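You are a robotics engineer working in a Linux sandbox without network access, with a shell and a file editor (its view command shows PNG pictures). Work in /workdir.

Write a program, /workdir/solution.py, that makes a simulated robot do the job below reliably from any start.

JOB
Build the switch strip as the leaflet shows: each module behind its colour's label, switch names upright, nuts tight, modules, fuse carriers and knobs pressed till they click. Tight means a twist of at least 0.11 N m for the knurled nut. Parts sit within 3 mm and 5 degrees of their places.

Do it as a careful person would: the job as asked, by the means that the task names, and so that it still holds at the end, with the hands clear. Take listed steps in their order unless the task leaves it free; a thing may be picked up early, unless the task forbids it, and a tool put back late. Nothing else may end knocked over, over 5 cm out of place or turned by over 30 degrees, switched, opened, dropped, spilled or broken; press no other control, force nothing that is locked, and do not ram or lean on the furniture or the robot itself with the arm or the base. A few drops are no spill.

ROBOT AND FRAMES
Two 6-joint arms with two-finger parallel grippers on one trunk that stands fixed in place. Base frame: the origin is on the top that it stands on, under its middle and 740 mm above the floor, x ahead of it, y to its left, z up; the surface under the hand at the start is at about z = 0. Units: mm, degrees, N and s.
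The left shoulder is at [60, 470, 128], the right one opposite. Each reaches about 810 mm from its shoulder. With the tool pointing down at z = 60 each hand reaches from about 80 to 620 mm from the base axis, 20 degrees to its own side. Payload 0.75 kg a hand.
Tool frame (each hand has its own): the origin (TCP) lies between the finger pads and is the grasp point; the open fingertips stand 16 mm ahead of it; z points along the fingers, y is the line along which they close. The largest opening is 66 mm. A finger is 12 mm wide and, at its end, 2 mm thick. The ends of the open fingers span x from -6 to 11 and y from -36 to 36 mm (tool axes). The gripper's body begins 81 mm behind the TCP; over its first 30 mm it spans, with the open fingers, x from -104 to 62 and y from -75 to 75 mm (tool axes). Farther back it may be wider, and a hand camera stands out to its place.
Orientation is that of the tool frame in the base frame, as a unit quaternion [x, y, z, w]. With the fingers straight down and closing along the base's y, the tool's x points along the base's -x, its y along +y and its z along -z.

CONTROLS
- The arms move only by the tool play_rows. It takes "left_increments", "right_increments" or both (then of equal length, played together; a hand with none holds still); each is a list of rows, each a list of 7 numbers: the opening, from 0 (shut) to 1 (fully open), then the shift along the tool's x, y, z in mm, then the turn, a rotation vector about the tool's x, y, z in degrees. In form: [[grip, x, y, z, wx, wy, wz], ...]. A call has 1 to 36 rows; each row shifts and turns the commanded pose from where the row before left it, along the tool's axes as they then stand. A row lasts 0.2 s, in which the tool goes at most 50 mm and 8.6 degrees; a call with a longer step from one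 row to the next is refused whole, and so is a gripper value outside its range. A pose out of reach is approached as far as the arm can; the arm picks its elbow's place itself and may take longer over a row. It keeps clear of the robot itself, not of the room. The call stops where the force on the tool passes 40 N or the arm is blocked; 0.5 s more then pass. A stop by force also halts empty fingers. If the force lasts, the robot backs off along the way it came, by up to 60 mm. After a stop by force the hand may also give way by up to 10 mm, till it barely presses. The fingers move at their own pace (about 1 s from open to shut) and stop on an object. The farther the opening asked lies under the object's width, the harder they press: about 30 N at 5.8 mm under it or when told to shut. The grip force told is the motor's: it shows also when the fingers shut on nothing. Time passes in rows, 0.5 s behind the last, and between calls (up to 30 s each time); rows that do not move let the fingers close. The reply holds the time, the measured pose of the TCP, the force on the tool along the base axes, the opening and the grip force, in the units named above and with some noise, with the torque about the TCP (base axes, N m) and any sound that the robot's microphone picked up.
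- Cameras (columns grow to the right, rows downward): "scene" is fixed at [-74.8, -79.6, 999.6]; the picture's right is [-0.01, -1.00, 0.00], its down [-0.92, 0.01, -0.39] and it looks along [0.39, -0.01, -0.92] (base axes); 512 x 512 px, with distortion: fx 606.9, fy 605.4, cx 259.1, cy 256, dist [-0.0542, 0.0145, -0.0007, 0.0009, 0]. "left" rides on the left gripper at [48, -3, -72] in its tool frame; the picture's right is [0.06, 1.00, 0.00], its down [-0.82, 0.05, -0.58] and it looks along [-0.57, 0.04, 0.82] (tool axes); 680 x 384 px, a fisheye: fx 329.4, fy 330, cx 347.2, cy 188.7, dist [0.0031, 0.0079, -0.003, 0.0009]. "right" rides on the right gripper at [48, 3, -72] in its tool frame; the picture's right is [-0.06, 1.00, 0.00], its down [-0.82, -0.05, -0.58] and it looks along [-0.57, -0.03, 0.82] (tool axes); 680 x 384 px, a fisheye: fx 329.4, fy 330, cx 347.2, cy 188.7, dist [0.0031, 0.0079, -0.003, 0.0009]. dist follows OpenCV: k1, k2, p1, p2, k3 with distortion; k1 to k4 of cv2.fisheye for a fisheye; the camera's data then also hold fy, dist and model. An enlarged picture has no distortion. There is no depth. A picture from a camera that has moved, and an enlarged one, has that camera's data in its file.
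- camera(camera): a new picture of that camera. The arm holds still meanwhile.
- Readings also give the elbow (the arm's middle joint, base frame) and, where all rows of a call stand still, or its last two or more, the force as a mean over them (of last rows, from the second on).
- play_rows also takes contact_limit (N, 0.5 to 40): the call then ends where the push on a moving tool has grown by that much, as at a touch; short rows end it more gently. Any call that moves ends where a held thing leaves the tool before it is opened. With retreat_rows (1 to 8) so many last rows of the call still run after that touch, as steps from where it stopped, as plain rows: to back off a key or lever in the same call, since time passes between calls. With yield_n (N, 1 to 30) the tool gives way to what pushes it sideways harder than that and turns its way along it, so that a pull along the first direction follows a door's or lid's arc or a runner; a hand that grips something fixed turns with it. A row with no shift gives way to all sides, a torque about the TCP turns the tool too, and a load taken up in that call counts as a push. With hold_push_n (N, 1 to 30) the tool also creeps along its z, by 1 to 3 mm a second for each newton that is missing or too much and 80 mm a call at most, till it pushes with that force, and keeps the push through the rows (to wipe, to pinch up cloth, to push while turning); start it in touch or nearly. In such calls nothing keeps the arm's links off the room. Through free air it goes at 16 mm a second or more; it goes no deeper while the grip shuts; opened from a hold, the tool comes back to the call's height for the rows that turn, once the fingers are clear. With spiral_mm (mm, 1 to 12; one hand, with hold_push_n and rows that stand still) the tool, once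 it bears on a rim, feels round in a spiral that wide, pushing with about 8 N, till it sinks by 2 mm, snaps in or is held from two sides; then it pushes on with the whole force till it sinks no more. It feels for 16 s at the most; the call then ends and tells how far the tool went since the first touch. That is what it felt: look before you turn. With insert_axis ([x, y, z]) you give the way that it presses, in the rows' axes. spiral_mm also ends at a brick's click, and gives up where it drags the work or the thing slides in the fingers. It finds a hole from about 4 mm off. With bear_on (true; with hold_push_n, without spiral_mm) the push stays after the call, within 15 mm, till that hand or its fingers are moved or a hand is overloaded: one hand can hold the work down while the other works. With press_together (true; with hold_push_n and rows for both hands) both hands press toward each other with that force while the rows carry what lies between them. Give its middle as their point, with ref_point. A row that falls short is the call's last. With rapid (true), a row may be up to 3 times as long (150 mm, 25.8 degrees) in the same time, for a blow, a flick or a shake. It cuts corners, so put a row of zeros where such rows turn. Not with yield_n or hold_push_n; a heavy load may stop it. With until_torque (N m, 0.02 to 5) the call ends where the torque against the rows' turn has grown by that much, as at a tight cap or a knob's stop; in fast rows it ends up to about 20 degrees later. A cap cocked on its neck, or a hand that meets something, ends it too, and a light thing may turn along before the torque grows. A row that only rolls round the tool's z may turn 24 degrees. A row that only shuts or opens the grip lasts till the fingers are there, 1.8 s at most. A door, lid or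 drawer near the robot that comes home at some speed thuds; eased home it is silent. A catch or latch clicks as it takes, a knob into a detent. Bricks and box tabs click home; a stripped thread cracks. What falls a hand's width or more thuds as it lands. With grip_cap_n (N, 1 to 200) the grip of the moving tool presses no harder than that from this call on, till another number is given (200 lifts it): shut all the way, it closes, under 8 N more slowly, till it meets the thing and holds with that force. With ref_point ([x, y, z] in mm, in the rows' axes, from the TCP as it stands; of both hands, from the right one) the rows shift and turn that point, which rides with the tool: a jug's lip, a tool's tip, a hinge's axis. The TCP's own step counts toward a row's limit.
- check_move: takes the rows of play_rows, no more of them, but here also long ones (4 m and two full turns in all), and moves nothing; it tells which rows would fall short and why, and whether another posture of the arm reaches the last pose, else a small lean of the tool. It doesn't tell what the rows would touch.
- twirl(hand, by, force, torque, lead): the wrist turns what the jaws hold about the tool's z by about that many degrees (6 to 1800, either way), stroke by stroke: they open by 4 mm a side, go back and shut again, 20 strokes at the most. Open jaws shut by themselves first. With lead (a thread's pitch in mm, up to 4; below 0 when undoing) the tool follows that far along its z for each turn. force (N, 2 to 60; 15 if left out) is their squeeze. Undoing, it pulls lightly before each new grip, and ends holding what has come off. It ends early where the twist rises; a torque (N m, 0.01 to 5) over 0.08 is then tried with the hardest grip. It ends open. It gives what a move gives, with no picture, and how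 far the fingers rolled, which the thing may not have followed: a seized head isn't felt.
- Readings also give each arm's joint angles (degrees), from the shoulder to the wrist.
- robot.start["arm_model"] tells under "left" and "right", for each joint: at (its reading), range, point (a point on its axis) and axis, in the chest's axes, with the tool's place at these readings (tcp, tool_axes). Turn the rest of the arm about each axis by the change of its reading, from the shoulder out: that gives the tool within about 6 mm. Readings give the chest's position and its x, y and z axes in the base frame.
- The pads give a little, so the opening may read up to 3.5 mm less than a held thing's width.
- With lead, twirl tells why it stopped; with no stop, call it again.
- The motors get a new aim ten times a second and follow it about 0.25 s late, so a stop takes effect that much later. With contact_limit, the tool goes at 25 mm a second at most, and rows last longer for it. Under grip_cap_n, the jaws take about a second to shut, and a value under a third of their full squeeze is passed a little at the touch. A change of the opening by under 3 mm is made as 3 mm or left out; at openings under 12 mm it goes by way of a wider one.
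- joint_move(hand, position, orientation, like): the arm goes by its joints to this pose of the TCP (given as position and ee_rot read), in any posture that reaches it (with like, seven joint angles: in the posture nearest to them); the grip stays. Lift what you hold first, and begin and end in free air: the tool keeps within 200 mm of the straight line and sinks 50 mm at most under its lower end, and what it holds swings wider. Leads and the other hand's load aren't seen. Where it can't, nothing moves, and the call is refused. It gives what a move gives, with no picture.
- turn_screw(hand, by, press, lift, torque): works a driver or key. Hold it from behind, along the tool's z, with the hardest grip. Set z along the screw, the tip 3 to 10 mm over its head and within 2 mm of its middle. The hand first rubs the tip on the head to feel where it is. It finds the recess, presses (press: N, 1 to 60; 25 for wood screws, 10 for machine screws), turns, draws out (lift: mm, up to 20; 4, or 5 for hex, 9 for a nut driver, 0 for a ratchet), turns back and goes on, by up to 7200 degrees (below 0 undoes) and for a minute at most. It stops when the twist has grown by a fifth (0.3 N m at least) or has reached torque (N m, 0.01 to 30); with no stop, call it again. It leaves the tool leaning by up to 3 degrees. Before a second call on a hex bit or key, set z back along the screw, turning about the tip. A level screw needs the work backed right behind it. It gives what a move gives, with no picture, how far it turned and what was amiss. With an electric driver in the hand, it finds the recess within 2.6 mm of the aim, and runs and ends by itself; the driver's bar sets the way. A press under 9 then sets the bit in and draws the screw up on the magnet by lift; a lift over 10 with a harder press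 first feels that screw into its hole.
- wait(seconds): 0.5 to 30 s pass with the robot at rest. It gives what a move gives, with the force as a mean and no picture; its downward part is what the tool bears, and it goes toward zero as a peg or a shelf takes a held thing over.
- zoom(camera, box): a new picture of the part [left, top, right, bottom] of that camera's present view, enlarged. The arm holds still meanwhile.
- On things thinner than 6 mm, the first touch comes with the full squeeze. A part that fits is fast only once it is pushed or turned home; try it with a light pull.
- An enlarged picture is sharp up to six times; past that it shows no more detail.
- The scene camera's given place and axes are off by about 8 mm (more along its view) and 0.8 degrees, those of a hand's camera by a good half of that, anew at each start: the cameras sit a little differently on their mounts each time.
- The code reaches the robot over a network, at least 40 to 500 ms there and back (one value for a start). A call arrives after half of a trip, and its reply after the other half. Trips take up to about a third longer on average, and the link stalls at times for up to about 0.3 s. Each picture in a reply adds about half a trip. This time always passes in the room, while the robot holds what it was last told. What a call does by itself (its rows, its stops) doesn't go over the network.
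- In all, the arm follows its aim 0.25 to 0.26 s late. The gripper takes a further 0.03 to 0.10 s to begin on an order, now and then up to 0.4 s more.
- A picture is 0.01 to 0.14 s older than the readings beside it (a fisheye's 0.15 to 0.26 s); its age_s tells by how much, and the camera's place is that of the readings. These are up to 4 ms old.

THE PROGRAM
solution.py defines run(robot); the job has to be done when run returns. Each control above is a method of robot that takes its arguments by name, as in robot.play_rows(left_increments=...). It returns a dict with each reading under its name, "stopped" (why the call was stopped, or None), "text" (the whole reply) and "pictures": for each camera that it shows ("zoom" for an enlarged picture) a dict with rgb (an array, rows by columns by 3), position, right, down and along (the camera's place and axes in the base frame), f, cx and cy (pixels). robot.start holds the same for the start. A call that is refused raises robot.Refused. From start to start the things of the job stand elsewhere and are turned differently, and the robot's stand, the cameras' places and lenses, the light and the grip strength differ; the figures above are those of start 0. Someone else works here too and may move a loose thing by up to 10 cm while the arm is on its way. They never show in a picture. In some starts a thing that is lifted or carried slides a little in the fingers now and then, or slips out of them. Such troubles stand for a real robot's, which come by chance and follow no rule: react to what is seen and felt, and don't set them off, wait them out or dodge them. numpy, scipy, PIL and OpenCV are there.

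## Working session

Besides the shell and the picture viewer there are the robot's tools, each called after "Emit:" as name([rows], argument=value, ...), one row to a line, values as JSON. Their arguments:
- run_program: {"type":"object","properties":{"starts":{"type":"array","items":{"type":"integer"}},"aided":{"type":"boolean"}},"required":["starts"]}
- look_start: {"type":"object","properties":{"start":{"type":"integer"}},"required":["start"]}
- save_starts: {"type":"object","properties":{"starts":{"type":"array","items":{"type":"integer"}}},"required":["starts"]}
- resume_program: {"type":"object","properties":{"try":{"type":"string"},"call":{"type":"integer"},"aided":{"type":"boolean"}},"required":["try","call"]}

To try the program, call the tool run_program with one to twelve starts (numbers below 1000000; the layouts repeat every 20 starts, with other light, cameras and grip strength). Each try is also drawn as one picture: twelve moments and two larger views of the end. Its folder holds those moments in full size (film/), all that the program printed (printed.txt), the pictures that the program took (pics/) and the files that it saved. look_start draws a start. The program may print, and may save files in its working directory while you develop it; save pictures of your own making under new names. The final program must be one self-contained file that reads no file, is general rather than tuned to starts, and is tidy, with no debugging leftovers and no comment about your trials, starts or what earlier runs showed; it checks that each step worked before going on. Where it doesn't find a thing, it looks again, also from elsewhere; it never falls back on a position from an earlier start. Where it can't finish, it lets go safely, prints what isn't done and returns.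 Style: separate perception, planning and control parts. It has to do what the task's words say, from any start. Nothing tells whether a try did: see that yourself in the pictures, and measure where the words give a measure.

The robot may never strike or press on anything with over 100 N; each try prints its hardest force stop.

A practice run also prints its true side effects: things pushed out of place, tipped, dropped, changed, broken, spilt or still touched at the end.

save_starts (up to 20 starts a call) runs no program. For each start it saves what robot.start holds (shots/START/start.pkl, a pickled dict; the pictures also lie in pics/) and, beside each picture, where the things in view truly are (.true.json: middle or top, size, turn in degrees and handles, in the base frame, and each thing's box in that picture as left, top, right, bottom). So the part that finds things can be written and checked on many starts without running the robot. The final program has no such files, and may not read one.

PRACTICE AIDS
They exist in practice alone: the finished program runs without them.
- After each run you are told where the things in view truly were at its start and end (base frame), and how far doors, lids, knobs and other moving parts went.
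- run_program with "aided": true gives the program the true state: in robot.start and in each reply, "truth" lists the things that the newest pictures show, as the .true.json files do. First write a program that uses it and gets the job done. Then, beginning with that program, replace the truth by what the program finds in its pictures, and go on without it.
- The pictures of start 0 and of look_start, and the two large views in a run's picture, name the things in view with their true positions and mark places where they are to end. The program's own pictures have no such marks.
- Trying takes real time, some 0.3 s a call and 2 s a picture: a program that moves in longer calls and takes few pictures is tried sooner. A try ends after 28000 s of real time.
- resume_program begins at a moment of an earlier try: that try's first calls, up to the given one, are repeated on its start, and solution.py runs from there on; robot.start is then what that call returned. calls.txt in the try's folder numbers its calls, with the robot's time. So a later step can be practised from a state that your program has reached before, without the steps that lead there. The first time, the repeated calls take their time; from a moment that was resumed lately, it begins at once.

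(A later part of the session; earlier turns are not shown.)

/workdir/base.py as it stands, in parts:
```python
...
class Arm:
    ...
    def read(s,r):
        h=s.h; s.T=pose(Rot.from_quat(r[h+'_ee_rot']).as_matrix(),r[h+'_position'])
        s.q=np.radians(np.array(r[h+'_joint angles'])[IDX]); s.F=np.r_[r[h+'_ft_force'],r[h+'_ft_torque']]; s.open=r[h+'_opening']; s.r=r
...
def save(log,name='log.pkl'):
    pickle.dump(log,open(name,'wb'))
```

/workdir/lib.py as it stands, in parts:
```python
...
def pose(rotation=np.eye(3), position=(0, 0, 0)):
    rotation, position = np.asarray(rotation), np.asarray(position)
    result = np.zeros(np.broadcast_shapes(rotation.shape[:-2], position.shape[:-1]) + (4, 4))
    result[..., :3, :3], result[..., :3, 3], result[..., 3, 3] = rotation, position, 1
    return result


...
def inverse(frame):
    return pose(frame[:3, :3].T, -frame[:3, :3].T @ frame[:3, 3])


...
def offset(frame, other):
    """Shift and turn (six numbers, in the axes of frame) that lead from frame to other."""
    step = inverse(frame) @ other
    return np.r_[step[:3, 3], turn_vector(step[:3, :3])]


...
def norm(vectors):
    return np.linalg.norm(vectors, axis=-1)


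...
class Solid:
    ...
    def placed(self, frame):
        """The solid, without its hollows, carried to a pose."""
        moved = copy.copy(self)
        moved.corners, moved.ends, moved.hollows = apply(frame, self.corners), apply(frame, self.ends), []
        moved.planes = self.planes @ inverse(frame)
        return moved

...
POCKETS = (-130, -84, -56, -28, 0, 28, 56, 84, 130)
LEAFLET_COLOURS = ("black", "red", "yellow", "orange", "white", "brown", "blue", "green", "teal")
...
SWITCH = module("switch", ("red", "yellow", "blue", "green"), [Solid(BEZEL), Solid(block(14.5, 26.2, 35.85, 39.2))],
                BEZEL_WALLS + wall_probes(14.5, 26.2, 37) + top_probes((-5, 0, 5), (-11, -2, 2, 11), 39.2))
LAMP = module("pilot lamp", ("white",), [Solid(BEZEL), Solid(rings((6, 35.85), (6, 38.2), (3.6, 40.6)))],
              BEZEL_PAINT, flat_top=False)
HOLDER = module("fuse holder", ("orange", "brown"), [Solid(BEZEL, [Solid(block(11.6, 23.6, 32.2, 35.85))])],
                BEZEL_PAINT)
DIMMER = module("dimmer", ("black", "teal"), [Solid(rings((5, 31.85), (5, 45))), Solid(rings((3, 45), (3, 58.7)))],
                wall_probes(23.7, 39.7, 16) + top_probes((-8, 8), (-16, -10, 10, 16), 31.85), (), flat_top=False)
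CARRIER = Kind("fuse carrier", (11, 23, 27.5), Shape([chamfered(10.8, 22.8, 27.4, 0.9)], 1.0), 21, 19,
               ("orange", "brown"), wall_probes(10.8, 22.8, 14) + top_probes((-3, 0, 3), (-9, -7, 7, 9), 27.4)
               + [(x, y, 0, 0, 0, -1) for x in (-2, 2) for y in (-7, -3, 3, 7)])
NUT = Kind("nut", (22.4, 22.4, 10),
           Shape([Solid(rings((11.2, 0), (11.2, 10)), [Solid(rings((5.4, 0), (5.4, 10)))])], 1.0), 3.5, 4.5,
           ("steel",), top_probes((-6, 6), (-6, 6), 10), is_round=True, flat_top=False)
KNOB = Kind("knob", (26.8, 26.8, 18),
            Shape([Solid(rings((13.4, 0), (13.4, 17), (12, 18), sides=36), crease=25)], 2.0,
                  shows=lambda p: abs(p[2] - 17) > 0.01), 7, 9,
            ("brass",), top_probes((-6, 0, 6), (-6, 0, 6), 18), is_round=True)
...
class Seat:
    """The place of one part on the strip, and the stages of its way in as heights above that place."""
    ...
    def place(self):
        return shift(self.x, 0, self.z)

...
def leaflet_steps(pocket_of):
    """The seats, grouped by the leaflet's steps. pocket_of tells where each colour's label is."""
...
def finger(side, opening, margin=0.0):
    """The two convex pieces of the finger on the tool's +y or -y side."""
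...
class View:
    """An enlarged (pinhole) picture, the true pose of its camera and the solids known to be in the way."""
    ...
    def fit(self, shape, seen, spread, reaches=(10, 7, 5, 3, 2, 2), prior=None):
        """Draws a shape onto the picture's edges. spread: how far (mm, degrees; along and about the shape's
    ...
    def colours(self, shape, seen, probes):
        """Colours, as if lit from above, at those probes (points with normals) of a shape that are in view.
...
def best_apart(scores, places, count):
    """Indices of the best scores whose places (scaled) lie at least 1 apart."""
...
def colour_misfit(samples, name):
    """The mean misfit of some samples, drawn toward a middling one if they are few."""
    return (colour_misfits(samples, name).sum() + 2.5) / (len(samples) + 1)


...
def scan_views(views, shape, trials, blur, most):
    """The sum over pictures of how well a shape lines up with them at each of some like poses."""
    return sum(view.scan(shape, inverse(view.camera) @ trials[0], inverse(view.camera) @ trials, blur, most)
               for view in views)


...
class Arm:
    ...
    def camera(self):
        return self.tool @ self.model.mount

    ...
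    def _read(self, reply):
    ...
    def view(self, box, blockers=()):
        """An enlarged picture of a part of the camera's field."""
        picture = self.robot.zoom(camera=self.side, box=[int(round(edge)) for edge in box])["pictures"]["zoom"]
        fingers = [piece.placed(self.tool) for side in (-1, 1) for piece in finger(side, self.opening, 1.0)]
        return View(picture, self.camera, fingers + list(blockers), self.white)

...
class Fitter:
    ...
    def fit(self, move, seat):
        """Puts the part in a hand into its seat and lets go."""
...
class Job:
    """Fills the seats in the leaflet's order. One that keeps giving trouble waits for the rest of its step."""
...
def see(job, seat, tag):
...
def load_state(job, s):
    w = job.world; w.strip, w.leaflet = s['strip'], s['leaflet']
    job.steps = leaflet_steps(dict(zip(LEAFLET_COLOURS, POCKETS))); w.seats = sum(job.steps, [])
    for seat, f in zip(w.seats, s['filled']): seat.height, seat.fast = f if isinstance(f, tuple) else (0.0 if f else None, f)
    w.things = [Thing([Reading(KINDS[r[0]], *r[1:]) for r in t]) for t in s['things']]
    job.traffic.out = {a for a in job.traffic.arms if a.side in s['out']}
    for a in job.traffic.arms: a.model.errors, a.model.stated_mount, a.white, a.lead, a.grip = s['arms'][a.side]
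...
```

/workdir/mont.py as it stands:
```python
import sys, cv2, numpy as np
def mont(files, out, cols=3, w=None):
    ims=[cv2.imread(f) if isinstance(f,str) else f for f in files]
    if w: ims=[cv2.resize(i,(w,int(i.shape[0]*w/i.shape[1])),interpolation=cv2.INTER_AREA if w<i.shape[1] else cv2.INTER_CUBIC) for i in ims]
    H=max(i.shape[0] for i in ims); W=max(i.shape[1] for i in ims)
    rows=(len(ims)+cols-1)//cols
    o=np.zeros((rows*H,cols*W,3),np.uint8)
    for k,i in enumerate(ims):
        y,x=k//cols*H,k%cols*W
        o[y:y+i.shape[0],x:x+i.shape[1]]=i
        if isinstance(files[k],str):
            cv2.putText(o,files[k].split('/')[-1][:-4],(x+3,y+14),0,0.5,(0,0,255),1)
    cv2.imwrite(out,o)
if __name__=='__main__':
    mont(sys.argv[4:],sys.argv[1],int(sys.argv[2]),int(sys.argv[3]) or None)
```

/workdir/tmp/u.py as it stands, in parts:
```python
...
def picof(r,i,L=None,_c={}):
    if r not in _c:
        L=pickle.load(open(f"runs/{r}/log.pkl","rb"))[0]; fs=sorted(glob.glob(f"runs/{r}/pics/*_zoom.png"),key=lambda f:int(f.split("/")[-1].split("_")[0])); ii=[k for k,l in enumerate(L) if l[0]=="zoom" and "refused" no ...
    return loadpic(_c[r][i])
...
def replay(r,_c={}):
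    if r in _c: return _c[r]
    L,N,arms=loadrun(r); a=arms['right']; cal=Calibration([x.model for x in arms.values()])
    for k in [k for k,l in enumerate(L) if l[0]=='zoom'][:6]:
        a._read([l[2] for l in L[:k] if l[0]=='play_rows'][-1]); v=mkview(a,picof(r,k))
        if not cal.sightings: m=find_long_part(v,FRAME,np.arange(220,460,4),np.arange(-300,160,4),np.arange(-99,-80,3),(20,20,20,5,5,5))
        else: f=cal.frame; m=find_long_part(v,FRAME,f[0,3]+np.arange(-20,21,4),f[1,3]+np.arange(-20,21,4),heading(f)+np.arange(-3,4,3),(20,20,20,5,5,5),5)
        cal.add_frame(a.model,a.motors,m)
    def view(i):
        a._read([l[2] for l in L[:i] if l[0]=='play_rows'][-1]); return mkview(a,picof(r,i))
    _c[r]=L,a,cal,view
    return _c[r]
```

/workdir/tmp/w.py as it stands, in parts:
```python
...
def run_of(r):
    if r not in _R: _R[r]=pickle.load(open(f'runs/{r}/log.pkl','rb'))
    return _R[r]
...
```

Emit:
run_program(starts=[258,259,260,261,262,263], aided=false)

```text
start 258: the program ran to its end; ended at 2528 s after 1014 calls; force stops 0; side effects: none; picture: runs/071_start258/film.png
truly, at the start (base frame, mm): brass fascia middle [443.0, 32.0, 7.0], turned 93.0 degrees; red switch module middle [410.0, -403.0, 20.0], turned -55.0 degrees; yellow switch module middle [333.0, 61.0, 20.0], turned -97.0 degrees; blue switch module middle [209.0, 92.0, 20.0], turned -99.0 degrees; green switch module middle [254.0, 16.0, 12.0], turned -158.0 degrees; white pilot lamp middle [495.0, -493.0, 12.0], turned -159.0 degrees; orange fuse holder middle [73.0, -82.0, 12.0], turned 152.0 degrees; brown fuse holder middle [503.0, -400.0, 12.0], turned -81.0 degrees; black dimmer module middle [273.0, -406.0, 30.0], turned -76.0 degrees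; teal dimmer module middle [326.0, 172.0, 12.0], turned 66.0 degrees; orange fuse carrier middle [343.0, -382.0, 6.0], turned -83.0 degrees; brown fuse carrier middle [239.0, -263.0, 14.0], turned -81.0 degrees; knurled nut middle [225.0, -96.0, 5.0], turned -92.0 degrees; knurled nut middle [310.0, -84.0, 5.0], turned -98.0 degrees; dimmer knob middle [290.0, -185.0, 9.0], turned -118.0 degrees; dimmer knob middle [237.0, -205.0, 9.0], turned 67.0 degrees
truly, at the end (base frame, mm): brass fascia middle [350.0, -150.0, 37.0], turned -90.0 degrees; red switch module middle [350.0, -66.0, 29.0], turned -90.0 degrees; yellow switch module middle [350.0, -94.0, 28.0], turned -91.0 degrees; blue switch module middle [350.0, -206.0, 29.0], turned -90.0 degrees; green switch module middle [350.0, -234.0, 29.0], turned -90.0 degrees; white pilot lamp middle [350.0, -150.0, 28.0], turned -90.0 degrees; orange fuse holder middle [350.0, -122.0, 26.0], turned -90.0 degrees; brown fuse holder middle [350.0, -178.0, 26.0], turned -90.0 degrees; black dimmer module middle [350.0, -20.0, 38.0], turned 90.0 degrees; teal dimmer module middle [350.0, -280.0, 38.0], turned -90.0 degrees; orange fuse carrier middle [350.0, -122.0, 42.0], turned -91.0 degrees; brown fuse carrier middle [350.0, -178.0, 42.0], turned -90.0 degrees; knurled nut middle [350.0, -20.0, 48.0], turned 149.0 degrees; knurled nut middle [350.0, -280.0, 48.0], turned -145.0 degrees; dimmer knob middle [350.0, -280.0, 66.0], turned 94.0 degrees; dimmer knob middle [350.0, -20.0, 66.0], turned -151.0 degrees
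The switch strip is built.
cpu 145

start 259: the program ran to its end; ended at 2394 s after 1012 calls; force stops 0; side effects: none; picture: runs/071_start259/film.png
truly, at the start (base frame, mm): brass fascia middle [449.0, -168.0, 7.0], turned -75.0 degrees; red switch module middle [300.0, -403.0, 12.0], turned -107.0 degrees; yellow switch module middle [243.0, 109.0, 20.0], turned -99.0 degrees; blue switch module middle [313.0, 188.0, 20.0], turned -123.0 degrees; green switch module middle [219.0, -65.0, 20.0], turned -58.0 degrees; white pilot lamp middle [398.0, -422.0, 12.0], turned -173.0 degrees; orange fuse holder middle [502.0, 221.0, 12.0], turned -45.0 degrees; brown fuse holder middle [317.0, -272.0, 12.0], turned 177.0 degrees; black dimmer module middle [193.0, -355.0, 12.0], turned 136.0 degrees; teal dimmer module middle [420.0, 127.0, 30.0], turned -79.0 degrees; orange fuse carrier middle [221.0, -248.0, 14.0], turned -78.0 degrees; brown fuse carrier middle [288.0, -200.0, 14.0], turned -88.0 degrees; knurled nut middle [273.0, 25.0, 5.0], turned -73.0 degrees; knurled nut middle [282.0, -53.0, 5.0], turned -117.0 degrees; dimmer knob middle [287.0, -130.0, 9.0], turned -171.0 degrees; dimmer knob middle [173.0, -158.0, 9.0], turned 34.0 degrees
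truly, at the end (base frame, mm): brass fascia middle [350.0, -100.0, 37.0], turned -90.0 degrees; red switch module middle [350.0, -16.0, 28.0], turned -90.0 degrees; yellow switch module middle [350.0, -44.0, 28.0], turned -90.0 degrees; blue switch module middle [350.0, -156.0, 28.0], turned -90.0 degrees; green switch module middle [350.0, -184.0, 28.0], turned -90.0 degrees; white pilot lamp middle [350.0, -100.0, 28.0], turned 90.0 degrees; orange fuse holder middle [350.0, -72.0, 26.0], turned 90.0 degrees; brown fuse holder middle [350.0, -128.0, 26.0], turned 90.0 degrees; teal dimmer module middle [350.0, -230.0, 38.0], turned -90.0 degrees; orange fuse carrier middle [350.0, -72.0, 42.0], turned -90.0 degrees; brown fuse carrier middle [350.0, -128.0, 41.0], turned -90.0 degrees; knurled nut middle [350.0, 30.0, 48.0], turned -78.0 degrees; knurled nut middle [350.0, -230.0, 48.0], turned 137.0 degrees; dimmer knob middle [350.0, 30.0, 66.0], turned 40.0 degrees; dimmer knob middle [350.0, -230.0, 66.0], turned -133.0 degrees
The switch strip is built.
cpu 155

start 260: the program ran to its end; ended at 2706 s after 1075 calls; force stops 0; side effects: none; picture: runs/071_start260/film.png
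truly, at the start (base frame, mm): brass fascia middle [446.0, -132.0, 7.0], turned -89.0 degrees; red switch module middle [432.0, -339.0, 20.0], turned -100.0 degrees; yellow switch module middle [363.0, 101.0, 20.0], turned -115.0 degrees; blue switch module middle [139.0, 102.0, 20.0], turned -93.0 degrees; green switch module middle [254.0, 78.0, 20.0], turned -85.0 degrees; white pilot lamp middle [327.0, -411.0, 12.0], turned 113.0 degrees; orange fuse holder middle [284.0, 201.0, 12.0], turned 50.0 degrees; brown fuse holder middle [206.0, -229.0, 12.0], turned -44.0 degrees; black dimmer module middle [138.0, -285.0, 30.0], turned -119.0 degrees; teal dimmer module middle [415.0, 177.0, 12.0], turned -7.0 degrees; orange fuse carrier middle [311.0, -299.0, 14.0], turned -55.0 degrees; brown fuse carrier middle [298.0, -228.0, 14.0], turned -125.0 degrees; knurled nut middle [287.0, -6.0, 5.0], turned -113.0 degrees; knurled nut middle [293.0, -75.0, 5.0], turned -108.0 degrees; dimmer knob middle [292.0, -156.0, 9.0], turned -111.0 degrees; dimmer knob middle [231.0, 2.0, 9.0], turned -82.0 degrees
truly, at the end (base frame, mm): brass fascia middle [350.0, -100.0, 37.0], turned -90.0 degrees; red switch module middle [350.0, -16.0, 28.0], turned -90.0 degrees; yellow switch module middle [350.0, -44.0, 29.0], turned -89.0 degrees; blue switch module middle [350.0, -156.0, 28.0], turned -90.0 degrees; green switch module middle [350.0, -184.0, 28.0], turned -91.0 degrees; white pilot lamp middle [350.0, -100.0, 28.0], turned 89.0 degrees; orange fuse holder middle [350.0, -72.0, 26.0], turned -90.0 degrees; brown fuse holder middle [350.0, -128.0, 26.0], turned -90.0 degrees; teal dimmer module middle [350.0, -230.0, 38.0], turned -91.0 degrees; orange fuse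 carrier middle [350.0, -72.0, 41.0], turned -90.0 degrees; brown fuse carrier middle [350.0, -128.0, 41.0], turned -90.0 degrees; knurled nut middle [350.0, 30.0, 48.0], turned 148.0 degrees; knurled nut middle [350.0, -230.0, 48.0], turned -49.0 degrees; dimmer knob middle [350.0, -230.0, 66.0], turned -99.0 degrees; dimmer knob middle [350.0, 30.0, 66.0], turned -144.0 degrees
The switch strip is built.
cpu 165

start 261: the program ran to its end; ended at 2666 s after 1038 calls; force stops 0; side effects: none; picture: runs/071_start261/film.png
truly, at the start (base frame, mm): brass fascia middle [454.0, -6.0, 7.0], turned 88.0 degrees; red switch module middle [443.0, -294.0, 12.0], turned -180.0 degrees; yellow switch module middle [344.0, 149.0, 20.0], turned -112.0 degrees; blue switch module middle [160.0, 182.0, 20.0], turned -109.0 degrees; green switch module middle [284.0, 61.0, 12.0], turned -41.0 degrees; white pilot lamp middle [200.0, -383.0, 12.0], turned -92.0 degrees; orange fuse holder middle [103.0, -179.0, 12.0], turned -99.0 degrees; brown fuse holder middle [318.0, -395.0, 12.0], turned -57.0 degrees; black dimmer module middle [259.0, -317.0, 30.0], turned -101.0 degrees; teal dimmer module middle [268.0, 133.0, 30.0], turned -122.0 degrees; orange fuse carrier middle [324.0, -304.0, 14.0], turned -77.0 degrees; brown fuse carrier middle [190.0, -163.0, 6.0], turned 62.0 degrees; knurled nut middle [257.0, -11.0, 5.0], turned 112.0 degrees; knurled nut middle [272.0, -76.0, 5.0], turned -92.0 degrees; dimmer knob middle [281.0, -143.0, 9.0], turned -66.0 degrees; dimmer knob middle [195.0, -27.0, 9.0], turned -61.0 degrees
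truly, at the end (base frame, mm): brass fascia middle [350.0, -100.0, 37.0], turned -90.0 degrees; red switch module middle [350.0, -16.0, 28.0], turned -90.0 degrees; yellow switch module middle [350.0, -44.0, 28.0], turned -90.0 degrees; blue switch module middle [350.0, -156.0, 28.0], turned -90.0 degrees; green switch module middle [350.0, -184.0, 28.0], turned -90.0 degrees; white pilot lamp middle [350.0, -100.0, 28.0], turned -90.0 degrees; orange fuse holder middle [350.0, -72.0, 26.0], turned -89.0 degrees; brown fuse holder middle [350.0, -128.0, 26.0], turned 91.0 degrees; black dimmer module middle [350.0, 30.0, 38.0], turned 90.0 degrees; teal dimmer module middle [350.0, -230.0, 38.0], turned -90.0 degrees; orange fuse carrier middle [350.0, -72.0, 42.0], turned -89.0 degrees; brown fuse carrier middle [350.0, -128.0, 42.0], turned -89.0 degrees; knurled nut middle [350.0, 30.0, 48.0], turned -53.0 degrees; knurled nut middle [350.0, -230.0, 48.0], turned 81.0 degrees; dimmer knob middle [350.0, -230.0, 66.0], turned -30.0 degrees; dimmer knob middle [350.0, 30.0, 66.0], turned 89.0 degrees
The switch strip is built.
cpu 153

start 262: the program ran to its end; ended at 2651 s after 1109 calls; force stops 0; side effects: none; picture: runs/071_start262/film.png
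truly, at the start (base frame, mm): brass fascia middle [437.0, -6.0, 7.0], turned -99.0 degrees; red switch module middle [389.0, -298.0, 20.0], turned -127.0 degrees; yellow switch module middle [302.0, 136.0, 12.0], turned -5.0 degrees; blue switch module middle [170.0, 167.0, 20.0], turned -59.0 degrees; green switch module middle [231.0, 34.0, 20.0], turned -73.0 degrees; white pilot lamp middle [373.0, -407.0, 12.0], turned 165.0 degrees; orange fuse holder middle [144.0, 94.0, 12.0], turned 67.0 degrees; brown fuse holder middle [155.0, -78.0, 12.0], turned 82.0 degrees; black dimmer module middle [199.0, -350.0, 12.0], turned -41.0 degrees; teal dimmer module middle [432.0, 220.0, 30.0], turned -67.0 degrees; orange fuse carrier middle [309.0, -152.0, 14.0], turned -116.0 degrees; brown fuse carrier middle [233.0, -211.0, 14.0], turned -83.0 degrees; knurled nut middle [300.0, 12.0, 5.0], turned -83.0 degrees; knurled nut middle [296.0, -51.0, 5.0], turned -99.0 degrees; dimmer knob middle [237.0, -144.0, 9.0], turned 79.0 degrees; dimmer knob middle [231.0, -90.0, 9.0], turned -78.0 degrees
truly, at the end (base frame, mm): brass fascia middle [350.0, -100.0, 37.0], turned -90.0 degrees; red switch module middle [350.0, -16.0, 28.0], turned -90.0 degrees; yellow switch module middle [350.0, -44.0, 28.0], turned -90.0 degrees; blue switch module middle [350.0, -156.0, 28.0], turned -90.0 degrees; green switch module middle [350.0, -184.0, 28.0], turned -90.0 degrees; white pilot lamp middle [350.0, -100.0, 28.0], turned 90.0 degrees; orange fuse holder middle [350.0, -72.0, 26.0], turned -90.0 degrees; brown fuse holder middle [350.0, -128.0, 26.0], turned -90.0 degrees; teal dimmer module middle [350.0, -230.0, 38.0], turned -90.0 degrees; orange fuse carrier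 middle [350.0, -72.0, 42.0], turned -90.0 degrees; brown fuse carrier middle [350.0, -128.0, 41.0], turned -90.0 degrees; knurled nut middle [350.0, -230.0, 48.0], turned -35.0 degrees; knurled nut middle [350.0, 30.0, 49.0], turned 123.0 degrees; dimmer knob middle [350.0, -230.0, 66.0], turned -144.0 degrees; dimmer knob middle [350.0, 30.0, 66.0], turned -49.0 degrees
teal dimmer at +130 mm: stopped in row 5 (left hand): the held thing left the tool; the commanded pose is now the measured one
The switch strip is built.
cpu 193

start 263: the program ran to its end; ended at 2771 s after 1055 calls; force stops 0; side effects: none; picture: runs/071_start263/film.png
truly, at the start (base frame, mm): brass fascia middle [472.0, 59.0, 7.0], turned -99.0 degrees; red switch module middle [345.0, -424.0, 20.0], turned -94.0 degrees; yellow switch module middle [371.0, 145.0, 12.0], turned 76.0 degrees; blue switch module middle [289.0, 233.0, 20.0], turned -84.0 degrees; green switch module middle [281.0, 61.0, 12.0], turned 165.0 degrees; white pilot lamp middle [352.0, -533.0, 12.0], turned -105.0 degrees; orange fuse holder middle [284.0, -35.0, 12.0], turned -2.0 degrees; brown fuse holder middle [457.0, -449.0, 12.0], turned 97.0 degrees; black dimmer module middle [228.0, -331.0, 30.0], turned -94.0 degrees; teal dimmer module middle [254.0, 134.0, 30.0], turned -94.0 degrees; orange fuse carrier middle [144.0, -147.0, 6.0], turned -36.0 degrees; brown fuse carrier middle [227.0, -150.0, 14.0], turned -56.0 degrees; knurled nut middle [226.0, -40.0, 5.0], turned -87.0 degrees; knurled nut middle [293.0, -113.0, 5.0], turned -108.0 degrees; dimmer knob middle [304.0, -172.0, 9.0], turned -80.0 degrees; dimmer knob middle [195.0, -88.0, 9.0], turned -69.0 degrees
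truly, at the end (base frame, mm): brass fascia middle [350.0, -100.0, 37.0], turned -90.0 degrees; red switch module middle [350.0, -16.0, 29.0], turned -90.0 degrees; yellow switch module middle [350.0, -44.0, 28.0], turned -90.0 degrees; blue switch module middle [350.0, -156.0, 28.0], turned -90.0 degrees; green switch module middle [350.0, -184.0, 29.0], turned -91.0 degrees; white pilot lamp middle [350.0, -100.0, 28.0], turned 90.0 degrees; orange fuse holder middle [350.0, -72.0, 26.0], turned 90.0 degrees; brown fuse holder middle [350.0, -128.0, 26.0], turned 90.0 degrees; black dimmer module middle [350.0, 30.0, 38.0], turned 90.0 degrees; teal dimmer module middle [350.0, -230.0, 38.0], turned 90.0 degrees; orange fuse carrier middle [350.0, -72.0, 42.0], turned -90.0 degrees; brown fuse carrier middle [350.0, -128.0, 42.0], turned -90.0 degrees; knurled nut middle [350.0, 30.0, 49.0], turned -1.0 degrees; knurled nut middle [350.0, -230.0, 49.0], turned 131.0 degrees; dimmer knob middle [350.0, -230.0, 66.0], turned -125.0 degrees; dimmer knob middle [350.0, 30.0, 66.0], turned -41.0 degrees
The switch strip is built.
cpu 156
```

```bash
cd /workdir && cat > tmp/see1.py <<'EOF'
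import re,glob,sys,itertools,collections
import numpy as np
st=collections.defaultdict(list)
for d in sorted(glob.glob(f'runs/{sys.argv[1]}_start*/text.txt')):
    L=open(d).read().split('\n')
    for i,l in enumerate(L):
        m=re.match(r'\s*(\d+) SEE (\w+) (\w+) (.*?) at .*? mm (.*)',l)
        if not m: continue
        sup=[x.split()[2]+'/'+x.split()[3] for x in L[i-3:i] if 'seated' in x]
        ps=[np.array(x.split(),float) for x in re.findall(r'\[(.*?)\]',m[5])]
        gap=max([np.linalg.norm(a-b) for a,b in itertools.combinations(ps,2)],default=99)
        st[m[2],m[4]].append((min(float(s.split('/')[0]) for s in sup),gap,len(ps)))
        if len(ps)<3 or gap>3: print(d.split('/')[1],l[:150],sup,'%.1f'%gap)
for k,v in st.items():
    v=np.array(v); print(k,len(v),'support min %.2f med %.2f'%(v[:,0].min(),np.median(v[:,0])),'gap max %.1f'%v[v[:,2]==3,1].max(), 'all three', int((v[:,2]==3).sum()))
EOF
python3 tmp/see1.py 071; python3 -m tmp.lf3 071
```

```text
071_start259  659 SEE loose orange fuse carrier at -28 mm None [-0.9 -0.6  5.2] [-1.1 -0.2  5.2] ['0.47/2.8', '0.99/0.7', '0.98/0.6'] 0.4
071_start259  806 SEE home steel nut at -130 mm [-0.1  0.8 -1.1] [-0.1 -0.2  0.6] [-0.9  0.3 -2.3] ['0.82/3.5', '0.82/2.7', '0.88/0.9'] 3.0
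071_start260  141 SEE loose yellow switch at -56 mm [-0.3 -1.2  9.4] [-0.4 -0.1  8.3] [-0.5 -0.2  6.5] ['0.75/8.4', '0.67/3.1', '0.51/4.4'] 3.1
071_start260  315 SEE loose white pilot lamp at +0 mm [-0.7 -1.   3. ] [-0.6 -0.4  2.5] None ['0.72/5.0', '0.57/1.0', '0.41/3.2'] 0.8
071_start260  504 SEE loose black dimmer at -130 mm [ 0.2  0.1 12.8] [ 0.9  0.1 12.8] None ['0.75/0.5', '0.79/1.5', '0.44/0.7'] 0.7
071_start260  523 SEE home black dimmer at -130 mm [-0.  -0.1 -0.5] [ 0.2 -0.  -0.6] None ['0.75/0.4', '0.78/1.1', '0.40/0.6'] 0.2
071_start260  879 SEE home steel nut at -130 mm [-0.2  0.4 -2.6] [ 0.1 -0.1 -1.8] None ['0.75/0.7', '0.70/0.6', '0.39/0.6'] 1.0
071_start261  512 SEE loose black dimmer at -130 mm None None None ['0.28/2.3', '0.48/1.6', '0.34/0.7'] 99.0
071_start261  734 SEE loose brown fuse carrier at +28 mm None [ 1.4 -0.2 10.7] [ 1.3 -0.2  9.1] ['0.49/0.7', '0.67/0.6', '0.98/1.0'] 1.6
071_start262  624 SEE loose teal dimmer at +130 mm [ 0.7 -1.3  6.5] None None ['0.59/0.8', '0.38/0.8', '0.39/2.1'] 99.0
071_start262 1056 SEE loose brass knob at -130 mm [-0.  -0.6  1.3] None None ['0.93/2.1', '0.43/0.6', '0.34/0.8'] 99.0
071_start263  996 SEE loose brass knob at -130 mm [-0.  -0.6  1.1] None [ 0.4 -0.9  2.1] ['0.89/4.0', '0.47/0.5', '0.90/1.2'] 1.1
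('loose', 'switch') 12 support min 0.51 med 0.67 gap max 3.1 all three 12
('loose', 'pilot lamp') 6 support min 0.41 med 0.59 gap max 1.4 all three 5
('home', 'pilot lamp') 6 support min 0.57 med 0.61 gap max 1.3 all three 6
('loose', 'fuse holder') 12 support min 0.67 med 0.91 gap max 2.1 all three 12
('loose', 'dimmer') 12 support min 0.28 med 0.64 gap max 2.2 all three 9
('home', 'dimmer') 12 support min 0.40 med 0.78 gap max 1.4 all three 11
('loose', 'fuse carrier') 12 support min 0.47 med 0.91 gap max 2.2 all three 10
('loose', 'nut') 12 support min 0.71 med 0.78 gap max 2.8 all three 12
('home', 'nut') 12 support min 0.39 med 0.79 gap max 3.0 all three 11
('loose', 'knob') 12 support min 0.34 med 0.71 gap max 2.3 all three 10
('home', 'knob') 12 support min 0.66 med 0.82 gap max 1.8 all three 12
071/258:0.2  071/259:0.2  071/260:0.3  071/261:0.2  071/262:0.2  071/263:0.2
```

```bash
cd /workdir && cat > tmp/see2.py <<'EOF'
import glob
from PIL import Image
cases=[(261,512),(262,624),(262,1056),(260,504),(259,659),(260,315)]
im=Image.new('RGB',(260*6,260*3))
for k,(s,c) in enumerate(cases):
    fs=[f for f in sorted(glob.glob(f'runs/071_start{s}/o*_seated.jpg')) if int(f.split('/o')[-1][:4])<=c][-3:]
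    for j,f in enumerate(fs):
        p=Image.open(f); w=p.size[0]; p=p.crop((w*.17,w*.17,w*.83,w*.83)).resize((260,260)); im.paste(p,(k*260,j*260))
im.save('tmp/m.png')
EOF
python3 tmp/see2.py
```

```text
(no output)
```

View /workdir/tmp/m.png

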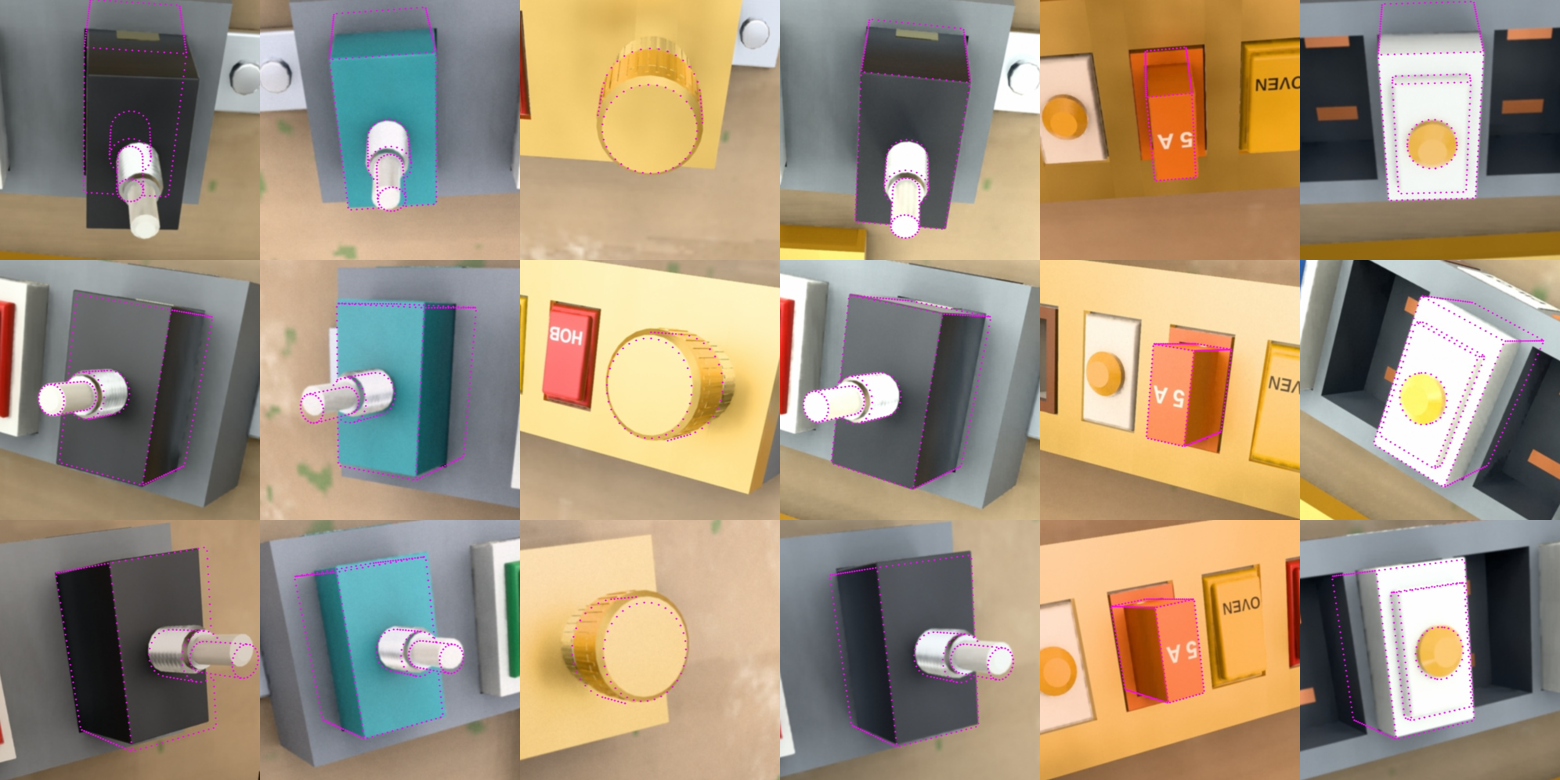

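```bash
cd /workdir && nproc && grep -c "seated" runs/0[3-7]*/text.txt | awk -F: '$2>1' | tr '\n' ' ' | cut -c1-1500; echo; cat tmp/u.py | head -40
cat > tmp/see3.py <<'EOF'
"""cache the views of SEE looks"""
import re,glob,sys,pickle
from tmp.w import *
out=[]
for d in sorted(glob.glob('runs/07[01]_start*/text.txt')):
    r=d.split('/')[1]; L=open(d).read().split('\n'); base=657 if r.startswith('070') else 0
    LOGS,N=run_of(r)
    state=[n[3] for n in N if n[1]=='state'][-1]
    for i,l in enumerate(L):
        m=re.match(r'\s*(\d+) SEE (\w+) (.*? mm) (.*)',l)
        if not m: continue
        for x in L[i-3:i]:
            c=int(x.split()[0])-base
            class R: start=LOGS[0][2]
            job=Job(R); load_state(job,state)
            for a in job.traffic.arms: a._read([q[2] for q in LOGS[:c+1] if q[0]=='play_rows' and 'refused' not in q[2]][-1])
            arm=[a for a in job.traffic.arms if a.side==LOGS[c][1]['camera']][0]
            k=[str(s) for s in job.world.seats].index(m[3])
            out.append(dict(run=r,call=c+base,tag=m[2],seat=k,name=m[3],pic=picof(r,c),camera=arm.camera,tool=arm.tool,opening=arm.opening,white=arm.white,strip=job.world.strip))
pickle.dump(out,open('tmp/see.pkl','wb')); print(len(out))
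EOF
python3 -m tmp.see3
```

```text
2
runs/030_start4/text.txt:17 runs/030_start5/text.txt:23 runs/030_start6/text.txt:18 runs/030_start7/text.txt:17 runs/030_start8/text.txt:17 runs/030_start9/text.txt:11 runs/033_start11/text.txt:2 runs/034_start12/text.txt:2 runs/035_start0/text.txt:7 runs/035_start16/text.txt:7 runs/045_start104/text.txt:2 runs/047_start108/text.txt:2 runs/047_start112/text.txt:8 runs/047_start119/text.txt:2 runs/051_start111/text.txt:3 runs/051_start114/text.txt:4 runs/051_start115/text.txt:2 runs/051_start118/text.txt:2 runs/060_start220/text.txt:2 runs/061_start220/text.txt:5 runs/062_start220/text.txt:2 runs/063_start220/text.txt:2 runs/064_start220/text.txt:4 runs/065_start231/text.txt:3 runs/070_start244/text.txt:14 runs/071_start258/text.txt:61 runs/071_start259/text.txt:61 runs/071_start260/text.txt:61 runs/071_start261/text.txt:61 runs/071_start262/text.txt:61 runs/071_start263/text.txt:61 

import sys; sys.path.insert(0,'.')
from lib import *
import json,glob
from mont import mont
def loadpic(f):
    p=json.load(open(f[:-4]+'.json')); p['rgb']=cv2.imread(f)[:,:,::-1].copy()
    for k in('position','right','down','along'): p[k]=np.array(p[k])
    return p
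def loadrun(r):
    L,N=pickle.load(open(f'runs/{r}/log.pkl','rb'))
    class R: start=L[0][2]
    arms={h:Arm(R,h) for h in('left','right')}
    return L,N,arms
def picof(r,i,L=None,_c={}):
    if r not in _c:
        L=pickle.load(open(f"runs/{r}/log.pkl","rb"))[0]; fs=sorted(glob.glob(f"runs/{r}/pics/*_zoom.png"),key=lambda f:int(f.split("/")[-1].split("_")[0])); ii=[k for k,l in enumerate(L) if l[0]=="zoom" and "refused" not in l[2]]; _c[r]=dict(zip(ii[::-1],fs[::-1]))
    return loadpic(_c[r][i])
def drawv(v,items,scale=1):
    im=np.clip(v.image,0,255).astype(np.uint8)[:,:,::-1].copy()
    if scale!=1: im=cv2.resize(im,None,fx=scale,fy=scale,interpolation=cv2.INTER_CUBIC)
    for k,(sh,seen) in enumerate(items):
        i,px,n=v.edge_points(sh,seen)
        for p in (px+.5)*scale-.5: cv2.circle(im,(int(p[0]*16),int(p[1]*16)),12,[(0,0,255),(0,255,0),(255,0,255),(255,255,0)][k%4],-1,cv2.LINE_AA,4)
    return im
def replay(r,_c={}):
    if r in _c: return _c[r]
    L,N,arms=loadrun(r); a=arms['right']; cal=Calibration([x.model for x in arms.values()])
    for k in [k for k,l in enumerate(L) if l[0]=='zoom'][:6]:
        a._read([l[2] for l in L[:k] if l[0]=='play_rows'][-1]); v=mkview(a,picof(r,k))
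        if not cal.sightings: m=find_long_part(v,FRAME,np.arange(220,460,4),np.arange(-300,160,4),np.arange(-99,-80,3),(20,20,20,5,5,5))
        else: f=cal.frame; m=find_long_part(v,FRAME,f[0,3]+np.arange(-20,21,4),f[1,3]+np.arange(-20,21,4),heading(f)+np.arange(-3,4,3),(20,20,20,5,5,5),5)
        cal.add_frame(a.model,a.motors,m)
    def view(i):
        a._read([l[2] for l in L[:i] if l[0]=='play_rows'][-1]); return mkview(a,picof(r,i))
    _c[r]=L,a,cal,view
    return _c[r]
372
```

```bash
cd /workdir && cat > tmp/see4.py <<'EOF'
import pickle,collections,sys,time
from tmp.u import *
D=pickle.load(open('tmp/see.pkl','rb'))
seats=sum(leaflet_steps(dict(zip(LEAFLET_COLOURS,POCKETS))),[])
def mk(d):
    fingers=[p.placed(d['tool']) for s in(-1,1) for p in finger(s,d['opening'],1.0)]
    return View(d['pic'],d['camera'],fingers,d['white'])
def joint(views,seat,place):
    kind=seat.kind
    moves=np.array(list(itertools.product((0,-0.8,0.8,-1.6,1.6),(0,-0.8,0.8,-1.6,1.6),np.arange(-2,seat.clear+2,0.5))))
    trials=place@pose(position=moves)
    scores=scan_views(views,kind.crown,trials,3.5,200)
    fits=[[view.fit(kind.crown,inverse(view.camera)@trials[k],(1,1,2,3,3,2),(8,6,4,3,2,2)) for view in views] for k in best_apart(scores,moves/(1.5,1.5,2),8)]
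    best=max(fits,key=lambda ms:sum(m.support for m in ms))
    mis=colour_misfit(np.vstack([v.colours(kind.shape,m.seen,kind.paint[kind.paint[:,5]>0]) for v,m in zip(views,best)]),seat.colour)
    return [m.support for m in best],mis,[offset(place,v.camera@m.seen)[2] for v,m in zip(views,best)]
st=collections.defaultdict(list)
t=time.time()
for i in range(0,len(D),3):
    ds=D[i:i+3]; d=ds[0]; seat=seats[d['seat']]; views=[mk(x) for x in ds]
    cases=[(d['tag'] if d['tag']!='now' else 'now '+seat.colour,seat)]
    at=lambda kind,x:[s for s in seats if s.kind is kind and s.x==x][0]
    if d['tag']=='home' and seat.kind is DIMMER: cases.append(('EMPTY',at(NUT,seat.x)))
    if d['tag']=='home' and seat.kind is NUT: cases.append(('EMPTY',at(KNOB,seat.x)))
    if seat.kind is HOLDER: cases.append(('EMPTY',at(CARRIER,seat.x)))
    if seat.colour=='yellow': cases.append(('EMPTY',at(HOLDER,-28)))
    if seat.colour=='blue':
        cases.append(('EMPTY',at(SWITCH,84)))
        for k in (LAMP,DIMMER): cases.append(('EMPTY',Seat(k,k.colours[0],84,8,22,22,16)))
    for tag,s in cases:
        sup,mis,h=joint(views,s,d['strip']@s.place)
        st[tag,s.kind.name].append((np.mean(sup),mis,np.ptp(h)))
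        if tag.startswith('now') or (np.mean(sup)<0.55)!=(tag=='EMPTY'): print(d['run'],d['call'],tag,s,np.round(sup,2).tolist(),'%.1f'%mis,np.round(h,1))
for k,v in sorted(st.items()):
    v=np.array(v); print(k,len(v),'support %.2f..%.2f'%(v[:,0].min(),v[:,0].max()),'misfit %.1f..%.1f'%(v[:,1].min(),v[:,1].max()),'spread %.1f'%v[:,2].max())
print(time.time()-t)
EOF
python3 -m tmp.see4
```

```text
070_start244 659 now orange orange fuse carrier at -28 mm [0.98, 0.98, 0.93] 0.6 [1.1 0.1 0.3]
070_start244 667 now brown brown fuse carrier at +28 mm [0.65, 0.28, 0.47] 4.0 [13.9 14.9 14.2]
070_start244 673 now steel steel nut at -130 mm [0.14, 0.21, 0.18] 7.0 [-2.  -1.5 -1.8]
070_start244 681 now steel steel nut at +130 mm [0.17, 0.2, 0.13] 7.1 [ 0.2 -1.2 -0.8]
071_start258 366 EMPTY orange fuse carrier at -28 mm [0.72, 0.65, 0.99] 8.8 [-2.1 -1.7  1.7]
071_start258 422 EMPTY brown fuse carrier at +28 mm [0.92, 0.66, 0.97] 8.8 [-1.5 -0.2  1.7]
071_start259 381 EMPTY orange fuse carrier at -28 mm [0.69, 0.67, 0.97] 8.7 [ 0.2 -2.3  2.7]
071_start259 463 EMPTY brown fuse carrier at +28 mm [0.91, 0.64, 0.64] 7.1 [-0.6 -1.2 -4. ]
071_start260 377 EMPTY orange fuse carrier at -28 mm [0.81, 0.98, 0.98] 8.5 [-0.9  1.2  1.1]
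071_start260 443 EMPTY brown fuse carrier at +28 mm [0.89, 0.96, 0.76] 7.8 [0.7 2.4 2.9]
071_start261 394 EMPTY orange fuse carrier at -28 mm [0.85, 0.98, 0.75] 7.7 [-1.1  1.3  1.8]
071_start261 449 EMPTY brown fuse carrier at +28 mm [0.89, 0.89, 0.62] 8.6 [-2.7 -2.7  2. ]
071_start262 379 EMPTY orange fuse carrier at -28 mm [0.9, 0.98, 0.64] 8.6 [-1.6  1.8  1.5]
071_start262 459 EMPTY brown fuse carrier at +28 mm [0.93, 0.95, 0.72] 7.6 [-1.   1.6  1.7]
071_start263 401 EMPTY orange fuse carrier at -28 mm [0.84, 0.97, 0.66] 8.6 [4.9 6.5 2.2]
071_start263 457 EMPTY brown fuse carrier at +28 mm [0.71, 0.97, 0.84] 7.0 [-0.9  1.8  2.7]
('EMPTY', 'dimmer') 6 support 0.24..0.28 misfit 1.6..3.8 spread 3.5
('EMPTY', 'fuse carrier') 12 support 0.73..0.92 misfit 7.0..8.8 spread 5.0
('EMPTY', 'fuse holder') 6 support 0.23..0.33 misfit 8.3..8.7 spread 3.5
('EMPTY', 'knob') 12 support 0.11..0.15 misfit 2.8..5.3 spread 1.4
('EMPTY', 'nut') 12 support 0.20..0.26 misfit 4.8..6.5 spread 1.5
('EMPTY', 'pilot lamp') 6 support 0.21..0.26 misfit 6.3..6.6 spread 2.7
('EMPTY', 'switch') 6 support 0.17..0.21 misfit 8.8..8.8 spread 3.1
('home', 'dimmer') 12 support 0.77..0.85 misfit 0.6..3.0 spread 2.0
('home', 'knob') 12 support 0.89..0.98 misfit 1.1..3.0 spread 1.3
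('home', 'nut') 12 support 0.80..0.86 misfit 0.3..2.4 spread 3.7
('home', 'pilot lamp') 6 support 0.67..0.69 misfit 1.4..3.2 spread 0.9
('loose', 'dimmer') 12 support 0.60..0.82 misfit 0.7..3.0 spread 2.5
('loose', 'fuse carrier') 12 support 0.89..0.98 misfit 0.3..1.3 spread 2.3
('loose', 'fuse holder') 12 support 0.92..0.94 misfit 1.1..3.8 spread 1.1
('loose', 'knob') 12 support 0.88..0.97 misfit 1.0..3.0 spread 1.2
('loose', 'nut') 12 support 0.80..0.87 misfit 0.3..2.2 spread 2.9
('loose', 'pilot lamp') 6 support 0.64..0.67 misfit 1.4..3.3 spread 1.0
('loose', 'switch') 12 support 0.68..0.77 misfit 3.0..8.5 spread 1.4
('now brown', 'fuse carrier') 1 support 0.47..0.47 misfit 4.0..4.0 spread 1.0
('now orange', 'fuse carrier') 1 support 0.97..0.97 misfit 0.6..0.6 spread 0.9
('now steel', 'nut') 2 support 0.17..0.18 misfit 7.0..7.1 spread 1.4
51.322245359420776
```

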